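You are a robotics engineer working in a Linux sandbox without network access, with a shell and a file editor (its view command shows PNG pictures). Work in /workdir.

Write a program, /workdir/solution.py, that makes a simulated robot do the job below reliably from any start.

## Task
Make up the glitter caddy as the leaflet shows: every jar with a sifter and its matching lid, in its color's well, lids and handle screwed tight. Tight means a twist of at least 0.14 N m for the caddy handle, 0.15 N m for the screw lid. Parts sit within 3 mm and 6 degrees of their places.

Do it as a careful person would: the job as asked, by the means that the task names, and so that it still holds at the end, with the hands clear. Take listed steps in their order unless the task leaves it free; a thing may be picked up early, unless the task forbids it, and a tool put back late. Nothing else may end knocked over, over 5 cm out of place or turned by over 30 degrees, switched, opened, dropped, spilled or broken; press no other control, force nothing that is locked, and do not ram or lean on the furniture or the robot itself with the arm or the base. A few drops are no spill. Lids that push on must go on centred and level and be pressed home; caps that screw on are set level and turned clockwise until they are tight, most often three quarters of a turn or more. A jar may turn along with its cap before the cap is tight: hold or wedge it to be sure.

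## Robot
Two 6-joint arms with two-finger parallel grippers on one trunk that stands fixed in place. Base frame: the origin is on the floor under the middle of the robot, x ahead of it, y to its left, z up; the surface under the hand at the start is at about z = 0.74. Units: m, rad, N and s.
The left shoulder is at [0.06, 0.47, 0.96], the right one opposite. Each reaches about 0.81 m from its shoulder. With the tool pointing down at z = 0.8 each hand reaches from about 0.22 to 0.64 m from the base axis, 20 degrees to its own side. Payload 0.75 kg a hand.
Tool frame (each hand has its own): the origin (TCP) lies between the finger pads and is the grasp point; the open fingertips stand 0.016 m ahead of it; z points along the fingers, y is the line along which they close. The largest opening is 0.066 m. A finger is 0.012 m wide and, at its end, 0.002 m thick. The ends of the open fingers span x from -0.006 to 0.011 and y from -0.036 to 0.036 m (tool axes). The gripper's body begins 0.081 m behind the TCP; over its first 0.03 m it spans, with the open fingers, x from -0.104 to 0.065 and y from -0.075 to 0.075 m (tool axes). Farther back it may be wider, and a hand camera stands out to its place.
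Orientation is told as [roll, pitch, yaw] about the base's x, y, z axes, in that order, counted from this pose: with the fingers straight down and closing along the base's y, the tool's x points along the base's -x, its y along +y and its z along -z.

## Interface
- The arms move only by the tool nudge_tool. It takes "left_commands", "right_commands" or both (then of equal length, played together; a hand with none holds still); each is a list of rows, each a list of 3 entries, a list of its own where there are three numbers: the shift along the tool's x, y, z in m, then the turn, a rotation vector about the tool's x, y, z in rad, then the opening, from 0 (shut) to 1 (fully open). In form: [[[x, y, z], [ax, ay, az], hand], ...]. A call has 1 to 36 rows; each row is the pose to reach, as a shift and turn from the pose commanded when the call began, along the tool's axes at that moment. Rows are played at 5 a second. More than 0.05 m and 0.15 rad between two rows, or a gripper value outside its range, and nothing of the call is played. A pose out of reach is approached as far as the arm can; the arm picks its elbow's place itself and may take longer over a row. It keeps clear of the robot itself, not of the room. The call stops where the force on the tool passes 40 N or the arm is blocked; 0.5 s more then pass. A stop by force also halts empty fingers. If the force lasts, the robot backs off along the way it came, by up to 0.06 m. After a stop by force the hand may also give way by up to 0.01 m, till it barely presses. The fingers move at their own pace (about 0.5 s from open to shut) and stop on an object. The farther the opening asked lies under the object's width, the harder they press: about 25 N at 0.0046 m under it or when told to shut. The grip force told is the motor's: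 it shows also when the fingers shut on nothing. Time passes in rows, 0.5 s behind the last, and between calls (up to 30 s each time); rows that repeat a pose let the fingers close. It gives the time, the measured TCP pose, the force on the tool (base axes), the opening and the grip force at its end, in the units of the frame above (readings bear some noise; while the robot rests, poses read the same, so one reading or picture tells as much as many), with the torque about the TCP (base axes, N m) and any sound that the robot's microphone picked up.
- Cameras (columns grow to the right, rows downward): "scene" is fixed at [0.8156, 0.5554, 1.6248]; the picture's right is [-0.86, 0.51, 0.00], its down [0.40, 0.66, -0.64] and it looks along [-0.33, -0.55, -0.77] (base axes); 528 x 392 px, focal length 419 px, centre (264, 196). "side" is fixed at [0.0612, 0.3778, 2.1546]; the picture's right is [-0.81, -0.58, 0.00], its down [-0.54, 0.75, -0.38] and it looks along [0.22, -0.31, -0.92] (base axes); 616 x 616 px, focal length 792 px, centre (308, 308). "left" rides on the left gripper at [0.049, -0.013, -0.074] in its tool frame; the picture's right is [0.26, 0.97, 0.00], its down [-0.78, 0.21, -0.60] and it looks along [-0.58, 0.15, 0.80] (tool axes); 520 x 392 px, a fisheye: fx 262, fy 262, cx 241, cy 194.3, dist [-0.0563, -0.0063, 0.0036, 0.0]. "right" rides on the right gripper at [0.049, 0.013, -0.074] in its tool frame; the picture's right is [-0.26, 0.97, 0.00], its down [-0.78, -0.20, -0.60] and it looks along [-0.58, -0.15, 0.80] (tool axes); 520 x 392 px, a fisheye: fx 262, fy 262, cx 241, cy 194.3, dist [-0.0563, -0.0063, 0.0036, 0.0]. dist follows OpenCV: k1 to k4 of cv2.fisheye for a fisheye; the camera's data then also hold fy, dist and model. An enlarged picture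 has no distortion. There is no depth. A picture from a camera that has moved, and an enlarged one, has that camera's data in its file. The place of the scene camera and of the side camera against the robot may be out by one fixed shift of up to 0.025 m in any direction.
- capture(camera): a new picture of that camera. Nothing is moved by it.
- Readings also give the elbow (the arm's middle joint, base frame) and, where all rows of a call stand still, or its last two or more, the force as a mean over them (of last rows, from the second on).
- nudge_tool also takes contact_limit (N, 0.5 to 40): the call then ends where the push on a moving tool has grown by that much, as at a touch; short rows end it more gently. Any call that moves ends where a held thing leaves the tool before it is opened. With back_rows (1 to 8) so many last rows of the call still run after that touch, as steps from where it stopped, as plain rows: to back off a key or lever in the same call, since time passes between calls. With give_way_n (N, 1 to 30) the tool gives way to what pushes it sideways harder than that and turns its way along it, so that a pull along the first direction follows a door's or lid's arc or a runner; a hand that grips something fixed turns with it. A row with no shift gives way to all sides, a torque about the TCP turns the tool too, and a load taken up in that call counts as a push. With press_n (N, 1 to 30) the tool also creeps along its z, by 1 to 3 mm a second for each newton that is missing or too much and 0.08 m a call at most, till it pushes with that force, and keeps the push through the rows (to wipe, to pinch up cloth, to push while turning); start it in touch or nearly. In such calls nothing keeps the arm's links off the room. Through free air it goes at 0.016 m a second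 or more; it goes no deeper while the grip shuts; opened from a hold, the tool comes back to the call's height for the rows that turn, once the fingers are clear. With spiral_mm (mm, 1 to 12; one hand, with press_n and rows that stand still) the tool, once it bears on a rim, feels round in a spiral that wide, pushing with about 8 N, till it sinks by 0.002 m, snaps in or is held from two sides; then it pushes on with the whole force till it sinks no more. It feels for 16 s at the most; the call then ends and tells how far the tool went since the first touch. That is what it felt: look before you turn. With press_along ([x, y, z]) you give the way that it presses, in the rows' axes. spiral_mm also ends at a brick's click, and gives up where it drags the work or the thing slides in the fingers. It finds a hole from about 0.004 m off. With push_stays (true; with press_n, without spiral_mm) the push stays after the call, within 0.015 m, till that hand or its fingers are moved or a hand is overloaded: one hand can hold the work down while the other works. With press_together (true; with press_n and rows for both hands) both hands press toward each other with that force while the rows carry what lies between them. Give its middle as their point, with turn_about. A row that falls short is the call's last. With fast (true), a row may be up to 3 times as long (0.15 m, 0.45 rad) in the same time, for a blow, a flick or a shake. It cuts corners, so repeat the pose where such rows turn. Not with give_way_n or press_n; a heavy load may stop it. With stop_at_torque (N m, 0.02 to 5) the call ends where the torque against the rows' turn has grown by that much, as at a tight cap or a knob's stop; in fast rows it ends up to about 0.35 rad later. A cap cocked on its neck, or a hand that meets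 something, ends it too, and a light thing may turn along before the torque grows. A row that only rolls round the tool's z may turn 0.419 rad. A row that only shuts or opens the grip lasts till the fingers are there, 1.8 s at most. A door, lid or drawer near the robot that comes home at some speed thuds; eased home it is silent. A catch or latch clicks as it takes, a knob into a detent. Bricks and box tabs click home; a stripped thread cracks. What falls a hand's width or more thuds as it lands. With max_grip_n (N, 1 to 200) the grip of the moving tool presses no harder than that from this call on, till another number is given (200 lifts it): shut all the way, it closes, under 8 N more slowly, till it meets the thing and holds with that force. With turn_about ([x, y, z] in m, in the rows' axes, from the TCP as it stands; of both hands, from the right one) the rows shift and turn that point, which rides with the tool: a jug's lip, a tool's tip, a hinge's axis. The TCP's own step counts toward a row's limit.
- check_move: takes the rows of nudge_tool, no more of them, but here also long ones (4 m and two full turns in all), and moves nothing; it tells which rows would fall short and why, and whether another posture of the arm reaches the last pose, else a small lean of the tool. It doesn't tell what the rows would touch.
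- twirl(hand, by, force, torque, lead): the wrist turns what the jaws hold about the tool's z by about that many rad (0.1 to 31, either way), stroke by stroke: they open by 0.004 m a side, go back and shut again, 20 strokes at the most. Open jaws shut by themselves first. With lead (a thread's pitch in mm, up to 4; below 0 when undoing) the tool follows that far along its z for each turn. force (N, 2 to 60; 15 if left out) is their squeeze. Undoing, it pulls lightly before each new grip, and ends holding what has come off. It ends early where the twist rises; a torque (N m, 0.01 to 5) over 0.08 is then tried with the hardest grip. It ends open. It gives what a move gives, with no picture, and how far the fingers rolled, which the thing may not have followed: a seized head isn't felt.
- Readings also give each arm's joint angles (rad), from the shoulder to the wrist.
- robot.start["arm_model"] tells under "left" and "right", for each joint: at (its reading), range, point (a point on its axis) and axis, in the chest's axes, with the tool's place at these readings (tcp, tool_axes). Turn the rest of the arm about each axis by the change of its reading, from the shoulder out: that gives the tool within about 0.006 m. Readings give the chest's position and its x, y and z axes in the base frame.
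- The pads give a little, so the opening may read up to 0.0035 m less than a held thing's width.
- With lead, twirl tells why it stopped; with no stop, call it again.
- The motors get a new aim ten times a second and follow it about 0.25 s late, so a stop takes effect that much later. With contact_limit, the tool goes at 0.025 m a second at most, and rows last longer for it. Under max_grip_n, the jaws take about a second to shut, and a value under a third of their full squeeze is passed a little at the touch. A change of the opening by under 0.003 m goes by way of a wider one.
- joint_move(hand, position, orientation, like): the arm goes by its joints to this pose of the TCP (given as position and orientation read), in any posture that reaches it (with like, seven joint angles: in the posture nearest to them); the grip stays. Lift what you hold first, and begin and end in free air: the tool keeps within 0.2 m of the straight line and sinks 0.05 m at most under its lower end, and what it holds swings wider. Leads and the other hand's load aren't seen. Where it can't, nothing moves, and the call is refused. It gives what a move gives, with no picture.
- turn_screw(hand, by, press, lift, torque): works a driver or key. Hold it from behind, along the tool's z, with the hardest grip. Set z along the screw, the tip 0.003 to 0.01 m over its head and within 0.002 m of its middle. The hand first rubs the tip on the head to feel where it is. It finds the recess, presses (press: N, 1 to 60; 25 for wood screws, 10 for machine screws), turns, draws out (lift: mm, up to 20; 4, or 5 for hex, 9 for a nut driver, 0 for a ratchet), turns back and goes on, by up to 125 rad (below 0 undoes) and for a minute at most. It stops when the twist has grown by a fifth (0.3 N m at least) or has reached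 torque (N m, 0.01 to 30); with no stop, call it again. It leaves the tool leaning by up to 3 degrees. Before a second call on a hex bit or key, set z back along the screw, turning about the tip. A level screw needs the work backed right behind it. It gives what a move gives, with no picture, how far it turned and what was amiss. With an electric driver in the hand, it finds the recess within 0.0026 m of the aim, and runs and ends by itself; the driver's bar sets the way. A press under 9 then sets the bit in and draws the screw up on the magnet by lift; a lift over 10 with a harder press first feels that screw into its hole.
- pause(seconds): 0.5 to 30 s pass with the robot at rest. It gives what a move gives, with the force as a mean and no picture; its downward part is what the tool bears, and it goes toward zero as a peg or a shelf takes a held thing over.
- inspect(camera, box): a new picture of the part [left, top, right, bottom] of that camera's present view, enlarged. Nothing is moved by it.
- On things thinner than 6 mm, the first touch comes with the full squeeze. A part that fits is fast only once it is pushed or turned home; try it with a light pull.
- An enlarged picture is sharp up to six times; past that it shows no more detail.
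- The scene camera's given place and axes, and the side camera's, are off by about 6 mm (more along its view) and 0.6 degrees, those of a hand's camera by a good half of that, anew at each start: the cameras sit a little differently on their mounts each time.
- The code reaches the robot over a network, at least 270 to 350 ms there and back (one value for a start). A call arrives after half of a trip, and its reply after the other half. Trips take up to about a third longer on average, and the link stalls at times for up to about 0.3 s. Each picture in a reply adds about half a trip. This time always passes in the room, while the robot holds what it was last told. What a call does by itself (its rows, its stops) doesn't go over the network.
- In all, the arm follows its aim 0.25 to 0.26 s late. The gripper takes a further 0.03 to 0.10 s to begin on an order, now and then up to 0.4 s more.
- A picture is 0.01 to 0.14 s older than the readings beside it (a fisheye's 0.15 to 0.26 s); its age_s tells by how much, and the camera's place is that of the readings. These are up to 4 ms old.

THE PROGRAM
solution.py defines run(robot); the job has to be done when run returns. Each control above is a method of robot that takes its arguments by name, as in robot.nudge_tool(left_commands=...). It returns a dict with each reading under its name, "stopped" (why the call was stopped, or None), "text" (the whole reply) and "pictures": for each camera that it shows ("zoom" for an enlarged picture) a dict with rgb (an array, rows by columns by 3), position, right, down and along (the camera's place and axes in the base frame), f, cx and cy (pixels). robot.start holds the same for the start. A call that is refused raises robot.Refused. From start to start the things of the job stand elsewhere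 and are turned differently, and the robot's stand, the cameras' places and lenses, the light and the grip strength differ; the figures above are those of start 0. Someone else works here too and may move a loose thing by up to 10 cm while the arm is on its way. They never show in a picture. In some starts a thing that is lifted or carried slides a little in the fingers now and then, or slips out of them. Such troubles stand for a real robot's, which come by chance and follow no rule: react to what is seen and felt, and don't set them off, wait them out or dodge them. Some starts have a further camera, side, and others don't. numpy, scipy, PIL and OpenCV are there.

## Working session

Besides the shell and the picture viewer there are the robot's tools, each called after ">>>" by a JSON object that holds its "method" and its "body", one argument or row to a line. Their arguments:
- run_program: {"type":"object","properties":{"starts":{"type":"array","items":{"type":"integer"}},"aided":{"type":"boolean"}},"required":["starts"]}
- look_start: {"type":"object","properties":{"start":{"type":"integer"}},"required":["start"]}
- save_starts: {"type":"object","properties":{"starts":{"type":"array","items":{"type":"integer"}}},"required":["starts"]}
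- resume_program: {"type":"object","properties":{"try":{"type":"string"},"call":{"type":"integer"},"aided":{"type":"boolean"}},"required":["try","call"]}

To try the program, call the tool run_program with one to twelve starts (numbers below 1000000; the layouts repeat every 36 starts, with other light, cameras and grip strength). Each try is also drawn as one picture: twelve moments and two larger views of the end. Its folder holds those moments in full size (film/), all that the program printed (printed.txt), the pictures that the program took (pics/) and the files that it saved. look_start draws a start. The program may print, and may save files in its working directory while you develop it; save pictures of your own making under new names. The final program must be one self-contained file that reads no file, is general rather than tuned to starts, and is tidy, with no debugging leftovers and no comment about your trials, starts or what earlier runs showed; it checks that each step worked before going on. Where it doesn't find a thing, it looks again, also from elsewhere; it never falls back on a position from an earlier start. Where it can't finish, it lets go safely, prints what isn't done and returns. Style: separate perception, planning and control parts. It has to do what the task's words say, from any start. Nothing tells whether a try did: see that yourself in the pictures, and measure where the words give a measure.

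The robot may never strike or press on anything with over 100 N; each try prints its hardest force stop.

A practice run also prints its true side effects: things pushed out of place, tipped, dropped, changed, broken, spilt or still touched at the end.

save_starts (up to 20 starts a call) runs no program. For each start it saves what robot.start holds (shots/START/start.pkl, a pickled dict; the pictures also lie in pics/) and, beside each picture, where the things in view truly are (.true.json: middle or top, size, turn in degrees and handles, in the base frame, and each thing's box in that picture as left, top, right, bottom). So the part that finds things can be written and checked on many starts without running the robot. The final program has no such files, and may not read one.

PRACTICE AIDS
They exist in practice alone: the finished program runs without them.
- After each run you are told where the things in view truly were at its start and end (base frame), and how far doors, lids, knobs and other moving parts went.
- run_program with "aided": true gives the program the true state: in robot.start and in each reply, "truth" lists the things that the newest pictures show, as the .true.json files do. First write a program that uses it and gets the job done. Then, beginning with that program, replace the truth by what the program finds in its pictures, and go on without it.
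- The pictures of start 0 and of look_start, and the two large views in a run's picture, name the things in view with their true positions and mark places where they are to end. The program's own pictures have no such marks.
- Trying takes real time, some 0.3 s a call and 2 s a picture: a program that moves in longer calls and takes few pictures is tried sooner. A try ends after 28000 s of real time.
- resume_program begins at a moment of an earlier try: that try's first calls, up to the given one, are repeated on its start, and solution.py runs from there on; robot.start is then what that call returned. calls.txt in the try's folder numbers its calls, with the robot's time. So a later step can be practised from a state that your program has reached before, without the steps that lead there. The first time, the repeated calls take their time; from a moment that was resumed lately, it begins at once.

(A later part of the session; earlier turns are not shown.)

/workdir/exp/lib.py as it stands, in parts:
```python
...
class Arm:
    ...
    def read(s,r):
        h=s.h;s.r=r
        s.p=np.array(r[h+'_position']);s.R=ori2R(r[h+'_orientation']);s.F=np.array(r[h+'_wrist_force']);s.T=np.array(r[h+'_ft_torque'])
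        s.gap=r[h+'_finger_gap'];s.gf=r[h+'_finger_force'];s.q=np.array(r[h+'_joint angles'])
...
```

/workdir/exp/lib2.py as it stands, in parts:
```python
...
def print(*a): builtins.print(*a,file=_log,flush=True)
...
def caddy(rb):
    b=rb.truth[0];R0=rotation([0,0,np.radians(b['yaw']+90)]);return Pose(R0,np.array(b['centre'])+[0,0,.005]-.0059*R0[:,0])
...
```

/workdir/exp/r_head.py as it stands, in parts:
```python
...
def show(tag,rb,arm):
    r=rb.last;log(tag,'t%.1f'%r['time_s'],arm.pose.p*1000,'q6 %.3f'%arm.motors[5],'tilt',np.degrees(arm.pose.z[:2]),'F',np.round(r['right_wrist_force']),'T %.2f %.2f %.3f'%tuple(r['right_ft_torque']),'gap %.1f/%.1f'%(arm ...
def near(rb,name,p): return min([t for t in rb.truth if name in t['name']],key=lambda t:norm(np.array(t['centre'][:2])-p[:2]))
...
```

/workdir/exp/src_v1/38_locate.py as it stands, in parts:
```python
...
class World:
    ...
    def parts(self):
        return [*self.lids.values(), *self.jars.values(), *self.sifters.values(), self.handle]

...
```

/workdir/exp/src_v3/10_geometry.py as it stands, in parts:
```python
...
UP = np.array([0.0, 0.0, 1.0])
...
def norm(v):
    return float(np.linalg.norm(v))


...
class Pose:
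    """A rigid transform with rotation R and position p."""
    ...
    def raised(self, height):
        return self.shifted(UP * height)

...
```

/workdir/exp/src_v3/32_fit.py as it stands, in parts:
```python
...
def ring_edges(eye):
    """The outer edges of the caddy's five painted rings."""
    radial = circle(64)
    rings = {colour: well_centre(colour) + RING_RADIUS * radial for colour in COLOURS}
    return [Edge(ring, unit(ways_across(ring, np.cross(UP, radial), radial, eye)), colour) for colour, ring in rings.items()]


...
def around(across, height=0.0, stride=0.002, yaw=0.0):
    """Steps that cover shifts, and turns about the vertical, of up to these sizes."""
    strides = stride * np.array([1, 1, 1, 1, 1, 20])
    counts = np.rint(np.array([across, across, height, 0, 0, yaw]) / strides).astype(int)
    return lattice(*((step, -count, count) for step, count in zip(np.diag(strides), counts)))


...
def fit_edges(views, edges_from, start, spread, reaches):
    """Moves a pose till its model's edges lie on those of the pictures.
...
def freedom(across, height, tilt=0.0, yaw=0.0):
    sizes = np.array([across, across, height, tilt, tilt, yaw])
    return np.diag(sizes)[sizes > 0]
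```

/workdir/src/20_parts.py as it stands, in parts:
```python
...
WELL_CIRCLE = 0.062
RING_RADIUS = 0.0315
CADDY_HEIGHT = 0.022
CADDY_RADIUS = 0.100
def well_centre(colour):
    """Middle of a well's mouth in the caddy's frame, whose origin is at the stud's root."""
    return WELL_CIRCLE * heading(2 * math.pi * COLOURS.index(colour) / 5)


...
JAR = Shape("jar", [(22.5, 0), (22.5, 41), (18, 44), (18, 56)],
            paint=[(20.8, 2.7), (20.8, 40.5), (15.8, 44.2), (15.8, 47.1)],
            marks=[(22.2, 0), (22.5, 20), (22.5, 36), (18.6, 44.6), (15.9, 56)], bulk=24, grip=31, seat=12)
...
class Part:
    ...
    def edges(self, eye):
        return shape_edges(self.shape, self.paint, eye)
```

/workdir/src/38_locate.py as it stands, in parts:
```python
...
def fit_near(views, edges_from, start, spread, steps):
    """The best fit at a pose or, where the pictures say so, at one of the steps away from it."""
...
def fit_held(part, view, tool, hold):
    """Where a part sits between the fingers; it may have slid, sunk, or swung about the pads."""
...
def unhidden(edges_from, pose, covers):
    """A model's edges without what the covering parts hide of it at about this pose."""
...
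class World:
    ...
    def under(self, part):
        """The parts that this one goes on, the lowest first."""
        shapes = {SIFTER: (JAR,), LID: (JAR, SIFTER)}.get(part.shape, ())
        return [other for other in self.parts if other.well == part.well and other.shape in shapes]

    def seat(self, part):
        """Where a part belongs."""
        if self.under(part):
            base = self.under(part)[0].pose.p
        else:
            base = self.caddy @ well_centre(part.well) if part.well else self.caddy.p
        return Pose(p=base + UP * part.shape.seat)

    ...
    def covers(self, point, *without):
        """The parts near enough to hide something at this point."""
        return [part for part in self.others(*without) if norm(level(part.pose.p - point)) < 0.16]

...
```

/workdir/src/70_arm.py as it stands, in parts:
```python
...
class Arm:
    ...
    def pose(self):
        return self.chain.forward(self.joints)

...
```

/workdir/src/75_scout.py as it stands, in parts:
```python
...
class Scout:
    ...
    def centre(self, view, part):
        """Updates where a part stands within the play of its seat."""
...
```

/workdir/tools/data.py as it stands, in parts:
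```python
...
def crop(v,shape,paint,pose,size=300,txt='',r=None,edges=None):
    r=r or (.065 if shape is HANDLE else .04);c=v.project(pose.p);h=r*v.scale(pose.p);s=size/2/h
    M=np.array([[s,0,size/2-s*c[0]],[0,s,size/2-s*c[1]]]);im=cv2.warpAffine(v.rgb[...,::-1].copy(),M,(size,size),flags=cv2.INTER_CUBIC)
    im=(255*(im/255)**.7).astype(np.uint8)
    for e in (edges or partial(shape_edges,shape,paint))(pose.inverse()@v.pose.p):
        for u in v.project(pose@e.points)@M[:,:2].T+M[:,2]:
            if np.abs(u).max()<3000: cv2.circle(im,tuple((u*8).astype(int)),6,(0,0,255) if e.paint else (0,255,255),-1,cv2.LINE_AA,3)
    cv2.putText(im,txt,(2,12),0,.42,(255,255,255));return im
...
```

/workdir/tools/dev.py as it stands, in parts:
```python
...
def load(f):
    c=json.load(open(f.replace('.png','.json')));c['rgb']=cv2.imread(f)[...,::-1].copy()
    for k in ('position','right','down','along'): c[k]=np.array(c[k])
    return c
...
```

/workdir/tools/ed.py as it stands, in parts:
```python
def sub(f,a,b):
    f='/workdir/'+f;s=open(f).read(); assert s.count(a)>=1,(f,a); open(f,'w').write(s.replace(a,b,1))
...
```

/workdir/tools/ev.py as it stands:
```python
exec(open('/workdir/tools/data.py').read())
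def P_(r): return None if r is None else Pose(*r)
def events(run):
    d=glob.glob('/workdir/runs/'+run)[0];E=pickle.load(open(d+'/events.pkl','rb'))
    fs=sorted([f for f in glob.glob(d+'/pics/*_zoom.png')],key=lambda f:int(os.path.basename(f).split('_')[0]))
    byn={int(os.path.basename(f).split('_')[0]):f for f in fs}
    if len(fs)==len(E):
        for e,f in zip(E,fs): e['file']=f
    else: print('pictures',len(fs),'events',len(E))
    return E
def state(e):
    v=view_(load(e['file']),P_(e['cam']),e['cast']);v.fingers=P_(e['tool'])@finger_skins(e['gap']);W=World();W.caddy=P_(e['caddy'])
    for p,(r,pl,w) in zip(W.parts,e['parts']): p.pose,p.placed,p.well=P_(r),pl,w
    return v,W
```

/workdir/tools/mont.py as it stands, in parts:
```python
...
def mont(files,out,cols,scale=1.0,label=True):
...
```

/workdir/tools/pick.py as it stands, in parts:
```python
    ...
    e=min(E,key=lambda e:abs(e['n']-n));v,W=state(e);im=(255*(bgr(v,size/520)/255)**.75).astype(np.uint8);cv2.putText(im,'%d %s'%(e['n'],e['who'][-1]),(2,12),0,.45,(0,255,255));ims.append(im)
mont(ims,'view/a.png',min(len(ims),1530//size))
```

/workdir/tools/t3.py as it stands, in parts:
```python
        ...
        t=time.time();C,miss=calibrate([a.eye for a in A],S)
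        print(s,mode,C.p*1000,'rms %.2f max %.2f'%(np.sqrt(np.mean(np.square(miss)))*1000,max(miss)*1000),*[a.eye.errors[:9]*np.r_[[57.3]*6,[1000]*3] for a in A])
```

```bash
cd /workdir && python - <<'E'
exec(open('tools/ed.py').read())
sub('src/20_parts.py','RING_RADIUS = 0.0315\n','RING_RADIUS, RING_HEIGHT = 0.0315, 0.0015\n')
sub('src/32_fit.py','well_centre(colour) + RING_RADIUS * radial for','well_centre(colour) + RING_RADIUS * radial + RING_HEIGHT * UP for')
E
cat tools/data.py | head -60; cat > tools/b5.py <<'E'
exec(open('/workdir/tools/ev.py').read())
np.set_printoptions(precision=1,suppress=True,linewidth=200)
C=[]
for run in sorted(glob.glob('/workdir/runs/02[4679]_*')):
    if not os.path.exists(run+'/events.pkl'): continue
    for e in events(os.path.basename(run)):
        if 'file' not in e or e['load'] is None or not 10<=e['load']<15 or 'insert' not in e['who'] or 'gap' not in e: continue
        v,W=state(e);s=W.parts[e['load']];j=W.under(s)[0];G=P_(e['G'])
        T=lambda n,p:min([G@np.array(t['centre']) for t in e['truth'] if n in t['name']],key=lambda c:norm(c-p))
        c=W.caddy.raised(-.0015)
        f=fit_near([v],unhidden(ring_edges,c,W.covers(c.p)),c,freedom(.003,.0003,yaw=.04),around(.006,yaw=.08));W.caddy=f.pose
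        h=fit_held(s,v,P_(e['tool']),P_(e['hold']));s.pose=h.pose
        tj=T('jar',j.pose.p)-T('sifter',s.pose.p)+s.pose.p
        C.append((os.path.basename(run),e['n'],e,(W.caddy.R,W.caddy.p),tj))
pickle.dump(C,open('/workdir/exp/centre.pkl','wb'));print(len(C))
E
python tools/b5.py
```

```text
exec(open('/workdir/tools/dev.py').read())
def dataset(s,run='021'):
    d='/workdir/runs/%s_start%d'%(run,s);D=pickle.load(open(d+'/data.pkl','rb'))
    fs=sorted(glob.glob(d+'/pics/*.png'));fs=[f for f in fs if '/000_' not in f]
    fs=fs[len(fs)-len(D):]
    for e,f in zip(D,fs):
        c=load(f);assert norm(c['position']-e['told'])<1e-3,(f,c['position'],e['told'])
        e['pic']=c;e['view']=View(c,Pose(e['R'],e['p']));e['file']=f
    return D
import time
from functools import partial
def balance(D):
    for a in (0,1):
        idx=[i for i,d in enumerate(D) if d['tag']=='survey'];k=idx[4];part=D[:k] if a==0 else D[k:];o=[]
        for d in part:
            if d['tag']=='survey':
                A,B=d['view'].chroma;v=d['view'];m=(np.abs(A+.08)<.08)&(np.abs(B+.06)<.12)&(v.rgb.min(2)>80)&(v.rgb.max(2)<190)
                if m.sum()>9000:o.append((np.median(A[m]),np.median(B[m])))
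        c=np.median(o,0)-MAT_CHROMA
        for d in part: d['view'].cast=np.float32(c)
def ident(truth):
    out=[];nj=nl=0
    for t in truth:
        n=t['name']
        if 'jar' in n: out.append((JAR,COLOURS[nj],t));nj+=1
        elif 'lid' in n: out.append((LID,COLOURS[nl],t));nl+=1
        elif n=='sifter': out.append((SIFTER,'white',t))
        elif 'handle' in n: out.append((HANDLE,'brown',t))
    return out
def crop(v,shape,paint,pose,size=300,txt='',r=None,edges=None):
    r=r or (.065 if shape is HANDLE else .04);c=v.project(pose.p);h=r*v.scale(pose.p);s=size/2/h
    M=np.array([[s,0,size/2-s*c[0]],[0,s,size/2-s*c[1]]]);im=cv2.warpAffine(v.rgb[...,::-1].copy(),M,(size,size),flags=cv2.INTER_CUBIC)
    im=(255*(im/255)**.7).astype(np.uint8)
    for e in (edges or partial(shape_edges,shape,paint))(pose.inverse()@v.pose.p):
        for u in v.project(pose@e.points)@M[:,:2].T+M[:,2]:
            if np.abs(u).max()<3000: cv2.circle(im,tuple((u*8).astype(int)),6,(0,0,255) if e.paint else (0,255,255),-1,cv2.LINE_AA,3)
    cv2.putText(im,txt,(2,12),0,.42,(255,255,255));return im
def worldmap(W,extra=()):
    H=W.heights();im=np.zeros(Grid.SHAPE+(3,),np.uint8);im[:]=(120,170,200);im[W.mat.margin>0]=(150,140,130)
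    m=W.clutter>0;im[m]=cv2.applyColorMap(np.uint8(np.clip((W.clutter-.745)/.2,0,1)*255),cv2.COLORMAP_JET)[m]
    im[H>.75]=(255,255,255);im=cv2.resize(im,None,fx=1.5,fy=1.5,interpolation=cv2.INTER_NEAREST);im=im[::-1,::-1].copy()
    def px(p): i,j=Grid.index(np.array(p));return (int((479-j)*1.5),int((269-i)*1.5))
    for p in W.parts:
        if p.pose: cv2.putText(im,p.paint[:2]+p.shape.name[0].upper(),tuple(np.add(px(p.pose.p),(-11,4))),0,.38,(0,0,0))
    for p in extra: cv2.circle(im,px(p),2,(0,0,255),-1)
    return im
53
```

```bash
cd /workdir && cat > tools/b6.py <<'E'
exec(open('/workdir/tools/ev.py').read())
np.set_printoptions(precision=1,suppress=True,linewidth=200)
C=pickle.load(open('/workdir/exp/centre.pkl','rb'));R=[];ims=[]
for run,n,e,c,tj in C:
    v,W=state(e);s=W.parts[e['load']];j=W.under(s)[0];prev=j.pose.p-W.seat(j).p;W.caddy=Pose(*c);j.pose=seat=W.seat(j);E=W.edges(j)
    f1=fit_near([v],E,seat,freedom(.001,.0003),around(.003,stride=.001))
    f2=fit_edges([v],E,seat,freedom(.001,0),(.0035,.002))
    f3=fit_edges([v],E,seat,freedom(.0007,0),(.003,.002,.0015))
    r=[tj-seat.p,prev]+[f.pose.p-seat.p for f in(f1,f2,f3)];R.append(np.array(r)[:,:2]*1000)
    if norm(R[-1][0]-R[-1][3])>1.5: print(run,n,j.paint,e['side'],*R[-1],'%.2f %.2f'%(f1.support,f2.support));ims.append(crop(v,JAR,j.paint,f2.pose,380,'%s %d'%(run,n),edges=E))
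R=np.array(R)
def cl(x,m): return x*np.minimum(1,m/np.linalg.norm(x,axis=1,keepdims=True))
for name,x in [('zero',0*R[:,0])]+[('%d %s %s'%(k,m,g),g*cl(R[:,k],m)) for k in range(1,5) for m,g in((9,1),(1.5,1),(1.8,.6))]+[('mix',cl(R[:,1],1.8)*.4+cl(R[:,3],1.8)*.4)]:
    d=np.linalg.norm(x-R[:,0],axis=1);print(name,'rms %.2f'%np.sqrt(np.mean(d**2)),np.sort(d)[-8:])
mont(ims[:12],'view/a.png',4)
E
python tools/b6.py
```

```text
027_start72 317 blue right [1. 2.] [ 1.3 -1.2] [-0.4  1.1] [-0.4  1.1] [-0.4  1. ] 0.54 0.54
027_start72 343 gold left [ 3.3 -2.9] [ 0.2 -0.1] [ 0.2 -0.3] [ 0.2 -0.3] [ 0.2 -0.3] 0.41 0.41
027_start72 396 gold right [29.5  6.2] [-0.5  0.1] [-3.3  4.2] [-0.2  0.7] [-0.1  0.2] 0.25 0.06
027_start72 432 gold right [25.5  1.3] [-3.7  3.8] [-2.9  3.9] [-0.2 -0.3] [-0.2 -0.3] 0.22 0.06
027_start72 468 gold right [26.1  0.7] [-3.7  3.8] [-3.3  3.7] [ 0.1 -0.6] [-0.  -0.6] 0.24 0.06
027_start72 504 gold right [28.5  3.7] [-6.3  3. ] [-3.5  4.2] [ 0.2 -0.2] [ 0.  -0.2] 0.30 0.05
027_start72 541 gold right [32.4  6.6] [-4.8  4.2] [-3.6  4. ] [ 0.1 -0.3] [ 0.  -0.3] 0.31 0.07
027_start72 553 gold right [35.   9.3] [-3.7  3.7] [-3. -2.] [0.5 0.7] [ 0.1 -0.3] 0.18 0.05
029_start0 431 green left [ 0.2 -0.9] [-0.8  0.9] [-0.7  0.8] [-0.7  0.9] [-0.7  0.8] 0.54 0.53
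029_start23 314 green left [ 0.9 -2.2] [ 0.5 -0.3] [0.3 0. ] [0.2 0.1] [ 0.2 -0. ] 0.62 0.61
029_start23 316 green left [ 1.6 -1.6] [ 0.5 -0.3] [0.2 0.3] [0.2 0.3] [0.1 0.2] 0.55 0.55
029_start4 371 pink left [ 1.4 -2.6] [0. 0.] [-0.3 -1.6] [-0.1 -1.4] [-0.1 -1.4] 0.77 0.76
zero rms 10.28 [ 3.   4.4 25.5 26.1 28.8 30.1 33.1 36.2]
1 9 1 rms 11.46 [ 4.2  4.6 29.3 29.9 30.6 34.8 37.3 39.1]
1 1.5 1 rms 10.57 [ 3.8  4.2 26.5 27.1 30.  30.6 34.  37. ]
1 1.8 0.6 rms 10.47 [ 3.3  4.3 26.2 26.8 29.7 30.4 33.8 36.8]
2 9 1 rms 11.27 [ 2.4  4.1 28.5 29.5 32.  32.9 36.2 39.7]
2 1.5 1 rms 10.54 [ 2.4  4.1 26.4 27.1 29.6 30.8 33.9 37.6]
2 1.8 0.6 rms 10.45 [ 2.3  4.2 26.1 26.8 29.3 30.6 33.7 37.2]
3 9 1 rms 10.18 [ 2.4  4.1 25.7 26.  28.6 30.1 33.1 35.6]
3 1.5 1 rms 10.18 [ 2.4  4.1 25.7 26.  28.6 30.1 33.1 35.6]
3 1.8 0.6 rms 10.21 [ 2.4  4.2 25.6 26.  28.7 30.1 33.1 35.8]
4 9 1 rms 10.24 [ 2.3  4.1 25.7 26.1 28.7 30.2 33.1 36.2]
4 1.5 1 rms 10.24 [ 2.3  4.1 25.7 26.1 28.7 30.2 33.1 36.2]
4 1.8 0.6 rms 10.24 [ 2.3  4.2 25.6 26.1 28.7 30.2 33.1 36.2]
mix rms 10.36 [ 2.5  4.2 26.1 26.5 29.3 30.3 33.5 36.3]
```

View /workdir/view/a.png

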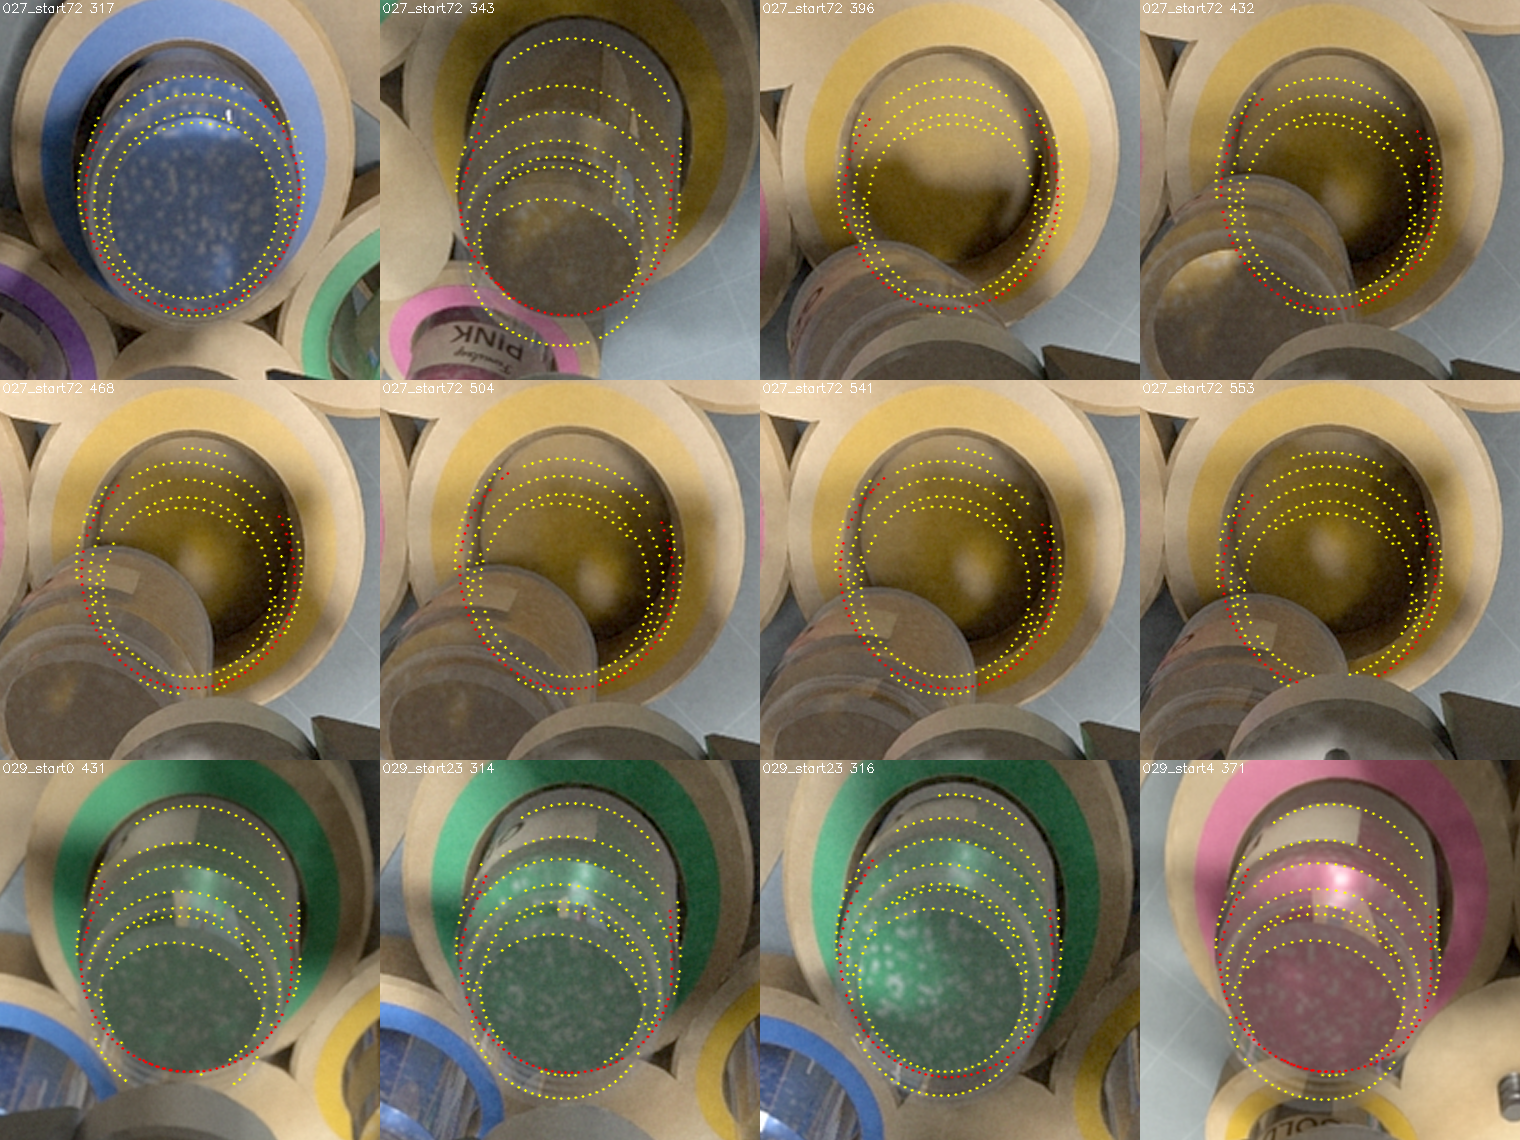

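```bash
cd /workdir && sed -i 's/^R=np.array(R)/R=np.array(R);R=R[np.linalg.norm(R[:,0],axis=1)<9];print("minsup",np.sort(S)[:14]*100)/; s/;R=\[\];ims=\[\]/;R=[];ims=[];S=[]/; s/    r=\[tj-seat.p/    S.append(f2.support);r=[tj-seat.p/' tools/b6.py && python tools/b6.py | tail -15; for r in runs/02[79]_*; do awk '/^PICK/{k=($4=="sifter" && $0~/slant (-?[1-9])/ && $NF=="seat"); if(k)print} k&&/^ (hold|caddy|measure|inserted)/{print}' $r/log.txt | cut -c1-150 | sed 's/  */ /g'; done | head -90
```

```text
minsup [ 4.6  4.7  5.9  6.2  6.3  6.6 23.6 31.9 32.9 33.6 36.4 36.6 39.3 41.3]
zero rms 1.63 [2.2 2.2 2.3 2.3 2.4 2.9 3.  4.4]
1 9 1 rms 1.71 [2.3 2.9 3.  3.1 3.1 4.  4.2 4.6]
1 1.5 1 rms 1.58 [2.3 2.4 2.8 3.  3.  3.1 3.8 4.2]
1 1.8 0.6 rms 1.53 [2.1 2.2 2.5 2.7 2.7 3.  3.3 4.3]
2 9 1 rms 1.15 [1.4 1.4 1.6 1.9 2.  2.3 2.4 4.1]
2 1.5 1 rms 1.16 [1.4 1.5 1.6 2.  2.  2.3 2.4 4.1]
2 1.8 0.6 rms 1.24 [1.5 1.5 1.8 1.9 2.3 2.3 2.3 4.2]
3 9 1 rms 1.19 [1.4 1.4 1.6 1.9 2.  2.4 2.4 4.1]
3 1.5 1 rms 1.20 [1.4 1.5 1.6 1.9 2.  2.4 2.4 4.1]
3 1.8 0.6 rms 1.28 [1.6 1.6 1.8 1.9 2.3 2.4 2.4 4.2]
4 9 1 rms 1.21 [1.5 1.7 1.9 1.9 2.  2.3 2.3 4.1]
4 1.5 1 rms 1.22 [1.5 1.7 1.9 1.9 2.  2.3 2.3 4.1]
4 1.8 0.6 rms 1.30 [1.7 1.8 1.9 2.1 2.3 2.3 2.3 4.2]
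mix rms 1.32 [2.  2.  2.1 2.1 2.2 2.4 2.5 4.2]
PICK t570 white sifter for the gold well [540.8 383. 758.9] ax[0. 0.] left cost 0.7 slant 30 seat
 hold sup 0.95 vis 0.68 grip pt [-2.9 -0.4 9.1] ax [27.8 0. ] [537.9 385.5 813.6] ax[ 1.3 -2.1] TRUE d[ 1.2 -0.2 -0.6] tilt 0 yaw -59.0
 hold sup 0.79 vis 0.67 grip pt [-2.4 1.4 9. ] ax [28.4 -0.1] [453. -59.9 841. ] ax[ 0.2 -0.4] TRUE d[-2.8 2.3 1. ] tilt 2 yaw 135.0
 caddy sup 0.87 vis 0.75 step [-1. 0.5 -0.1 0. ] TRUE d[ 0. -0.9 -1.4 0.2]
 inserted [ 1. -0.7 3. ] TRUE d[-2. 2. 0.6] tilt 1 yaw 136.0
 caddy sup 0.88 vis 0.56 step [ 0.4 -0.4 0.1 0. ] TRUE d[-0.4 -0.5 -1.5 0.1]
 caddy sup 0.84 vis 1.00 step [-0. 0.3 -0.1 -0. ] TRUE d[-0.4 -0.8 -1.4 0.2]
PICK t616 white sifter for the gold well [ 641.9 -427.9 755.3] ax[0. 0.] right cost 0.3 slant 10 seat
PICK t668 white sifter for the gold well [439.7 -55.9 818.2] ax[8.1 9.9] right cost 0.3 slant 20 seat
PICK t964 white sifter for the gold well [440.3 -62.5 768.3] ax[16.4 14.5] left cost 11.1 slant 30 seat
PICK t495 white sifter for the gold well [426.5 363.1 753.9] ax[0. 0.] left cost 0.1 slant 10 seat
 hold sup 0.86 vis 0.64 grip pt [-1.6 -0.4 7. ] ax [9.9 0.2] [423.3 363.6 806.3] ax[1.5 0.1] TRUE d[-1.3 -1.3 4.7] tilt 1 yaw 28.0
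 hold sup 0.68 vis 0.65 grip pt [-2.4 -0.9 7.4] ax [11. 0.1] [417.1 -36.3 836.9] ax[ 0.7 -1.3] TRUE d[-0. -0.4 2.1] tilt 1 yaw -17.0
 caddy sup 0.83 vis 0.67 step [-0.5 1.7 0.1 -0.1] TRUE d[ 1. -1.4 0.8 0.3]
 inserted [ 0.6 -1.6 3.4] TRUE d[ 0.1 -0.8 2.3] tilt 2 yaw -17.0
 caddy sup 0.86 vis 0.64 step [ 0.1 -0.3 0.1 0. ] TRUE d[ 0.9 -1.1 0.7 0.3]
 measure sifter sup 0.90 vis 0.95 [ 0.1 1.2 -1.1] ax[-0. -0.1] TRUE d[ 0.5 -1.3 1.8] tilt 0 yaw -14.0
PICK t537 white sifter for the green well [271.4 199.2 749.8] ax[9.3 5.1] left cost 0.2 slant 10 seat
PICK t540 white sifter for the green well [272.3 199. 746.7] ax[0. 0.] left cost 0.2 slant 10 seat
 hold sup 0.91 vis 0.63 grip pt [1. 0.6 6.8] ax [13.4 -0.3] [272.5 200.2 803.6] ax[-7.6 0.5] TRUE d[-1.3 -1.2 1.4] tilt 4 yaw -79.0
 hold sup 0.70 vis 0.67 grip pt [ 0.4 -0.3 8.5] ax [13.4 -0.3] [328.5 -57.4 837.5] ax[ 0.2 -0.4] TRUE d[ 0.5 -0.8 1.5] tilt 4 yaw -20.0
 caddy sup 0.87 vis 0.78 step [ 0.2 -0.3 0.1 -0. ] TRUE d[ 0.7 -0.7 0.6 0.3]
 inserted [ 0.8 -0.6 2.6] TRUE d[ 0.5 -0.5 1.9] tilt 4 yaw -20.0
 caddy sup 0.88 vis 0.57 step [ 0.3 -0.3 0.1 0. ] TRUE d[ 0.3 -0.4 0.5 0.2]
 measure sifter sup 0.86 vis 0.99 [-0.5 0.3 -1.1] ax[-0.4 -0.9] TRUE d[ 0.5 -1. 1.6] tilt 0 yaw -18.0
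PICK t416 white sifter for the gold well [396.5 89.9 756.6] ax[0. 0.] left cost 0.1 slant 10 seat
 hold sup 0.84 vis 0.71 grip pt [-0.2 1.1 8.7] ax [12.8 0.2] [395.8 92.1 811.7] ax[ 2. -2.2] TRUE d[-0.1 0. -0.7] tilt 0 yaw 105.0
 hold sup 0.83 vis 0.69 grip pt [-0.2 1.2 8.4] ax [14.4 0.4] [413.2 -25.3 842.5] ax[ 1.1 -1.5] TRUE d[-0. 0.1 -1.5] tilt 2 yaw 91.0
 caddy sup 0.85 vis 0.55 step [-0.4 -0. 0. -0.2] TRUE d[-0.1 0.1 -1.6 -0.1]
 inserted [-0.5 0.6 0.9] TRUE d[-0.2 0. -1.5] tilt 4 yaw 91.0
 caddy sup 0.87 vis 0.65 step [ 0.2 0.4 -0. 0.1] TRUE d[-0.2 -0.3 -1.6 -0.2]
 measure sifter sup 0.89 vis 1.00 [ 0.1 -0. -1.4] ax[ 0.4 -0.6] TRUE d[-0.8 0.2 -0.1] tilt 0 yaw 91.0
PICK t454 white sifter for the green well [324.4 144.9 756.8] ax[0. 0.] left cost 0.1 slant 10 seat
 hold sup 0.84 vis 0.69 grip pt [-0.7 1.2 7.1] ax [13.3 0.1] [323.9 148.5 811.9] ax[ 3.2 -3. ] TRUE d[ 0.5 0.5 -0.9] tilt 1 yaw 65.0
 hold sup 0.94 vis 0.68 grip pt [-0.9 1.2 8. ] ax [13. 0.3] [345.8 -49.9 841.2] ax[ 0.1 -0.2] TRUE d[ 0.1 0.6 -1.2] tilt 3 yaw 50.0
 caddy sup 0.88 vis 0.83 step [ 0.1 0. -0. 0. ] TRUE d[-0.3 -0.3 -1.5 -0.2]
 inserted [-0.8 -0.4 1.5] TRUE d[ 0.2 0.6 -1.1] tilt 3 yaw 50.0
 caddy sup 0.88 vis 0.88 step [-0. -0.1 0. 0. ] TRUE d[-0.3 -0.2 -1.6 -0.2]
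 measure sifter sup 0.91 vis 1.00 [ 1. 0.2 -0.7] ax[ 0.8 -0.4] TRUE d[ 0.4 0.1 -0.9] tilt 0 yaw 52.0
PICK t508 white sifter for the blue well [ 593.8 -232.3 758.4] ax[0. 0.] right cost 0.1 slant 10 seat
 hold sup 0.83 vis 0.72 grip pt [0. 0.9 8.5] ax [12.6 -0. ] [ 591. -233.9 812.8] ax[3.3 2.1] TRUE d[ 0.6 0.2 -0.8] tilt 1 yaw 105.0
 hold sup 0.83 vis 0.64 grip pt [-0.5 0.9 10.1] ax [ 7.8 -0.1] [ 390.1 -144.1 838.9] ax[-3.2 -3.1] TRUE d[-1. -0.5 0.1] tilt 3 yaw 120.0
 caddy sup 0.90 vis 0.73 step [ 0.4 -0.5 0. -0.1] TRUE d[ 0.5 1.3 -1.7 0.2]
 inserted [-0.1 -0.1 0.1] TRUE d[-0.8 -0.9 0.3] tilt 2 yaw 120.0
 caddy sup 0.88 vis 0.79 step [-0.3 0.6 0.2 0.1] TRUE d[ 0.8 0.7 -1.8 0. ]
 measure sifter sup 0.84 vis 1.00 [-0.4 -1.2 -1.1] ax[0. 0.4] TRUE d[ 0.7 0.7 -0.8] tilt 0 yaw 120.0
PICK t566 white sifter for the green well [471.7 294. 759.6] ax[0. 0.] left cost 0.3 slant 20 seat
 hold sup 0.89 vis 0.68 grip pt [-3.9 2. 7.7] ax [19.5 -0.1] [470.4 295.5 810.3] ax[ 0.7 -0.3] TRUE d[-0.3 0.3 -1.3] tilt 1 yaw 50.0
 hold sup 0.84 vis 0.63 grip pt [-2.6 2.2 9. ] ax [20.6 0. ] [391.5 -86.6 843.7] ax[ 0.4 -0.8] TRUE d[0.4 1. 0.3] tilt 0 yaw 19.0
 caddy sup 0.81 vis 0.84 step [-0.9 1.5 -0.4 -0. ] TRUE d[ 1.6 -0.5 -1.5 -0. ]
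 inserted [ 0.8 -0.1 1.1] TRUE d[-0.6 0.7 2.4] tilt 1 yaw 20.0
 caddy sup 0.88 vis 0.98 step [ 0.3 -0.7 -0.1 -0. ] TRUE d[ 1.3 0.2 -1.3 0. ]
 measure sifter sup 0.97 vis 1.00 [ 0.1 -1.6 -2.2] ax[-0.1 -0.2] TRUE d[0.8 0.9 0.8] tilt 0 yaw 22.0
PICK t671 white sifter for the gold well [365. 46.5 756.1] ax[0. 0.] right cost 0.0/0.1 slant 10 gap 54 seat
 hold sup 0.92 vis 0.68 grip pt [ 1.7 -0.7 8.8] ax [11.8 -0. ] [365.8 44.7 813.5] ax[0.4 0.9] TRUE d[-1.4 -1.1 -0.5] tilt 1 yaw -96.0
 hold sup 0.88 vis 0.72 grip pt [ 1.6 -1. 9.3] ax [13.1 0.1] [461. -54. 841.5] ax[1. 1.3] TRUE d[-1.6 -0.5 0.5] tilt 1 yaw -111.0
 caddy sup 0.80 vis 0.54 step [ 0. -0.8 0. -0.1] TRUE d[-0.5 -0.2 -1.7 0.4]
 inserted [-0.5 -0.2 0.4] TRUE d[-1.3 -0.6 -0.2] tilt 2 yaw -111.0
 caddy sup 0.82 vis 0.40 step [0.4 0.1 0.1 0. ] TRUE d[-0.9 -0.3 -1.8 0.3]
 measure sifter sup 0.80 vis 1.00 [ 0.1 -1. -0.1] ax[0.4 0.3] TRUE d[-0.3 0. -1.7] tilt 0 yaw -116.0
PICK t709 white sifter for the green well [410.3 136.8 758.7] ax[0. 0.] left cost 0.1/0.3 slant 20 gap 54 seat
 hold sup 0.90 vis 0.69 grip pt [-1.1 0.1 8.8] ax [21.3 0.2] [409. 138.8 809.7] ax[ 0.7 -1.6] TRUE d[-0.5 0.2 -0.7] tilt 1 yaw 63.0
 hold sup 0.79 vis 0.69 grip pt [-1.4 0.2 9.8] ax [18.4 0. ] [380.3 -84.1 839.1] ax[-0.6 2.4] TRUE d[-1.7 1.8 0.9] tilt 1 yaw 49.0
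 caddy sup 0.86 vis 0.89 step [-0.2 1.1 -0.2 0.1] TRUE d[-0.7 -1.5 -1.6 0.3]
 inserted [-0.3 -0.5 2.5] TRUE d[-2.1 1. 0.9] tilt 1 yaw 48.0
 caddy sup 0.87 vis 0.90 step [-0.3 -0.2 -0.1 -0.1] TRUE d[-0.4 -1.2 -1.5 0.4]
 measure sifter sup 0.94 vis 1.00 [ 0.3 -0.7 -1.1] ax[ 0.6 -0.3] TRUE d[-0.5 0.2 -0.3] tilt 0 yaw 48.0
PICK t473 white sifter for the blue well [ 592.9 -232.9 758.5] ax[0. 0.] right cost 0.0/0.1 slant 10 gap 54 seat
 hold sup 0.82 vis 0.69 grip pt [1.2 0. 8.7] ax [12.6 -0.1] [ 590.3 -233. 813.7] ax[2.3 1.2] TRUE d[ 0.6 0. -0.7] tilt 0 yaw 105.0
 hold sup 0.87 vis 0.68 grip pt [ 0.3 -0.1 10.3] ax [ 8. -0.] [ 384.8 -143. 835.1] ax[-2.9 -2.8] TRUE d[-0.4 -0.2 0.9] tilt 2 yaw 120.0
 caddy sup 0.89 vis 0.75 step [-0.2 -0.6 0.1 -0.1] TRUE d[ 0.2 0.8 -1.6 0.3]
 inserted [-0.9 0.7 -0.6] TRUE d[-0.7 -0.4 1.1] tilt 2 yaw 119.0
 caddy sup 0.87 vis 0.75 step [0.5 0.4 0.2 0.1] TRUE d[-0.3 0.4 -1.8 0.2]
 measure sifter sup 0.82 vis 1.00 [ 0.6 -0.9 -0.7] ax[0.4 0.2] TRUE d[ 0.3 0.9 -1. ] tilt 0 yaw 119.0
PICK t533 white sifter for the green well [470.4 293.9 758.5] ax[0. 0.] left cost 0.1/0.3 slant 20 gap 54 seat
 hold sup 0.80 vis 0.69 grip pt [-0.8 -0.1 7.2] ax [20. -0.3] [468.2 293.8 810.7] ax[ 0.8 -0.5] TRUE d[-1.4 0.5 -1.7] tilt 2 yaw 47.0
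 hold sup 0.84 vis 0.68 grip pt [-0. 0.1 12.3] ax [18.7 -0.3] [381.9 -82.6 836.6] ax[-0.6 0.6] TRUE d[0.1 2.4 1.4] tilt 1 yaw 18.0
 hold sup 0.75 vis 0.70 grip pt [ 0.1 0.2 12.1] ax [19. -0.2] [389.8 -90.1 841.8] ax[ 0.4 -0.3] TRUE d[-0.8 1.9 1.2] tilt 3 yaw 18.0
 caddy sup 0.87 vis 0.88 step [-0.6 0.7 -0.2 0. ] TRUE d[ 0.5 -0.2 -1.5 0.1]
 inserted [-0.3 -0.4 2. ] TRUE d[-1. 2.1 1.5] tilt 2 yaw 18.0
 caddy sup 0.89 vis 0.94 step [ 0.2 0.1 -0.1 -0.1] TRUE d[ 0.3 -0.2 -1.4 0.2]
 measure sifter sup 0.95 vis 1.00 [ 0.3 -0.7 -1.4] ax[ 0.3 -0.6] TRUE d[ 1.2 0.2 -0. ] tilt 0 yaw 17.0
PICK t624 white sifter for the blue well [281.4 -5.2 753.2] ax[-29.9 -1.7] right cost 0.1/0.3 slant 20 gap 54 seat
 hold sup 0.92 vis 0.64 grip pt [-2. -0. 11.3] ax [18. -0.4] [282. -4.9 809.4] ax[-28.1 -1.4] TRUE d[-0.1 -1.2 1.6] tilt 28 yaw -171.0
 hold sup 0.87 vis 0.71 grip pt [-2.3 -0.1 12. ] ax [17.6 -0.7] [439.2 -39. 842.6] ax[ 0.3 -0.1] TRUE d[ 0.1 -1.5 1.4] tilt 1 yaw 143.0
 caddy sup 0.86 vis 0.60 step [-0.4 0.7 0. -0.1] TRUE d[ 0.9 0.1 -0.7 0.4]
 inserted [-1.2 -0.3 -1.4] TRUE d[-0.2 -1.9 1.7] tilt 1 yaw 143.0
 caddy sup 0.88 vis 0.46 step [-0.1 -0.1 -0. -0. ] TRUE d[ 1. 0.3 -0.7 0.4]
 measure sifter sup 0.85 vis 1.00 [-0.3 -1.8 -1.7] ax[-0.3 0.2] TRUE d[-1.1 -0.6 1. ] tilt 0 yaw 143.0
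PICK t664 white sifter for the pink well [468.2 209.6 756.6] ax[0. 0.] left cost 0.1/0.3 slant 20 gap 54 seat
```

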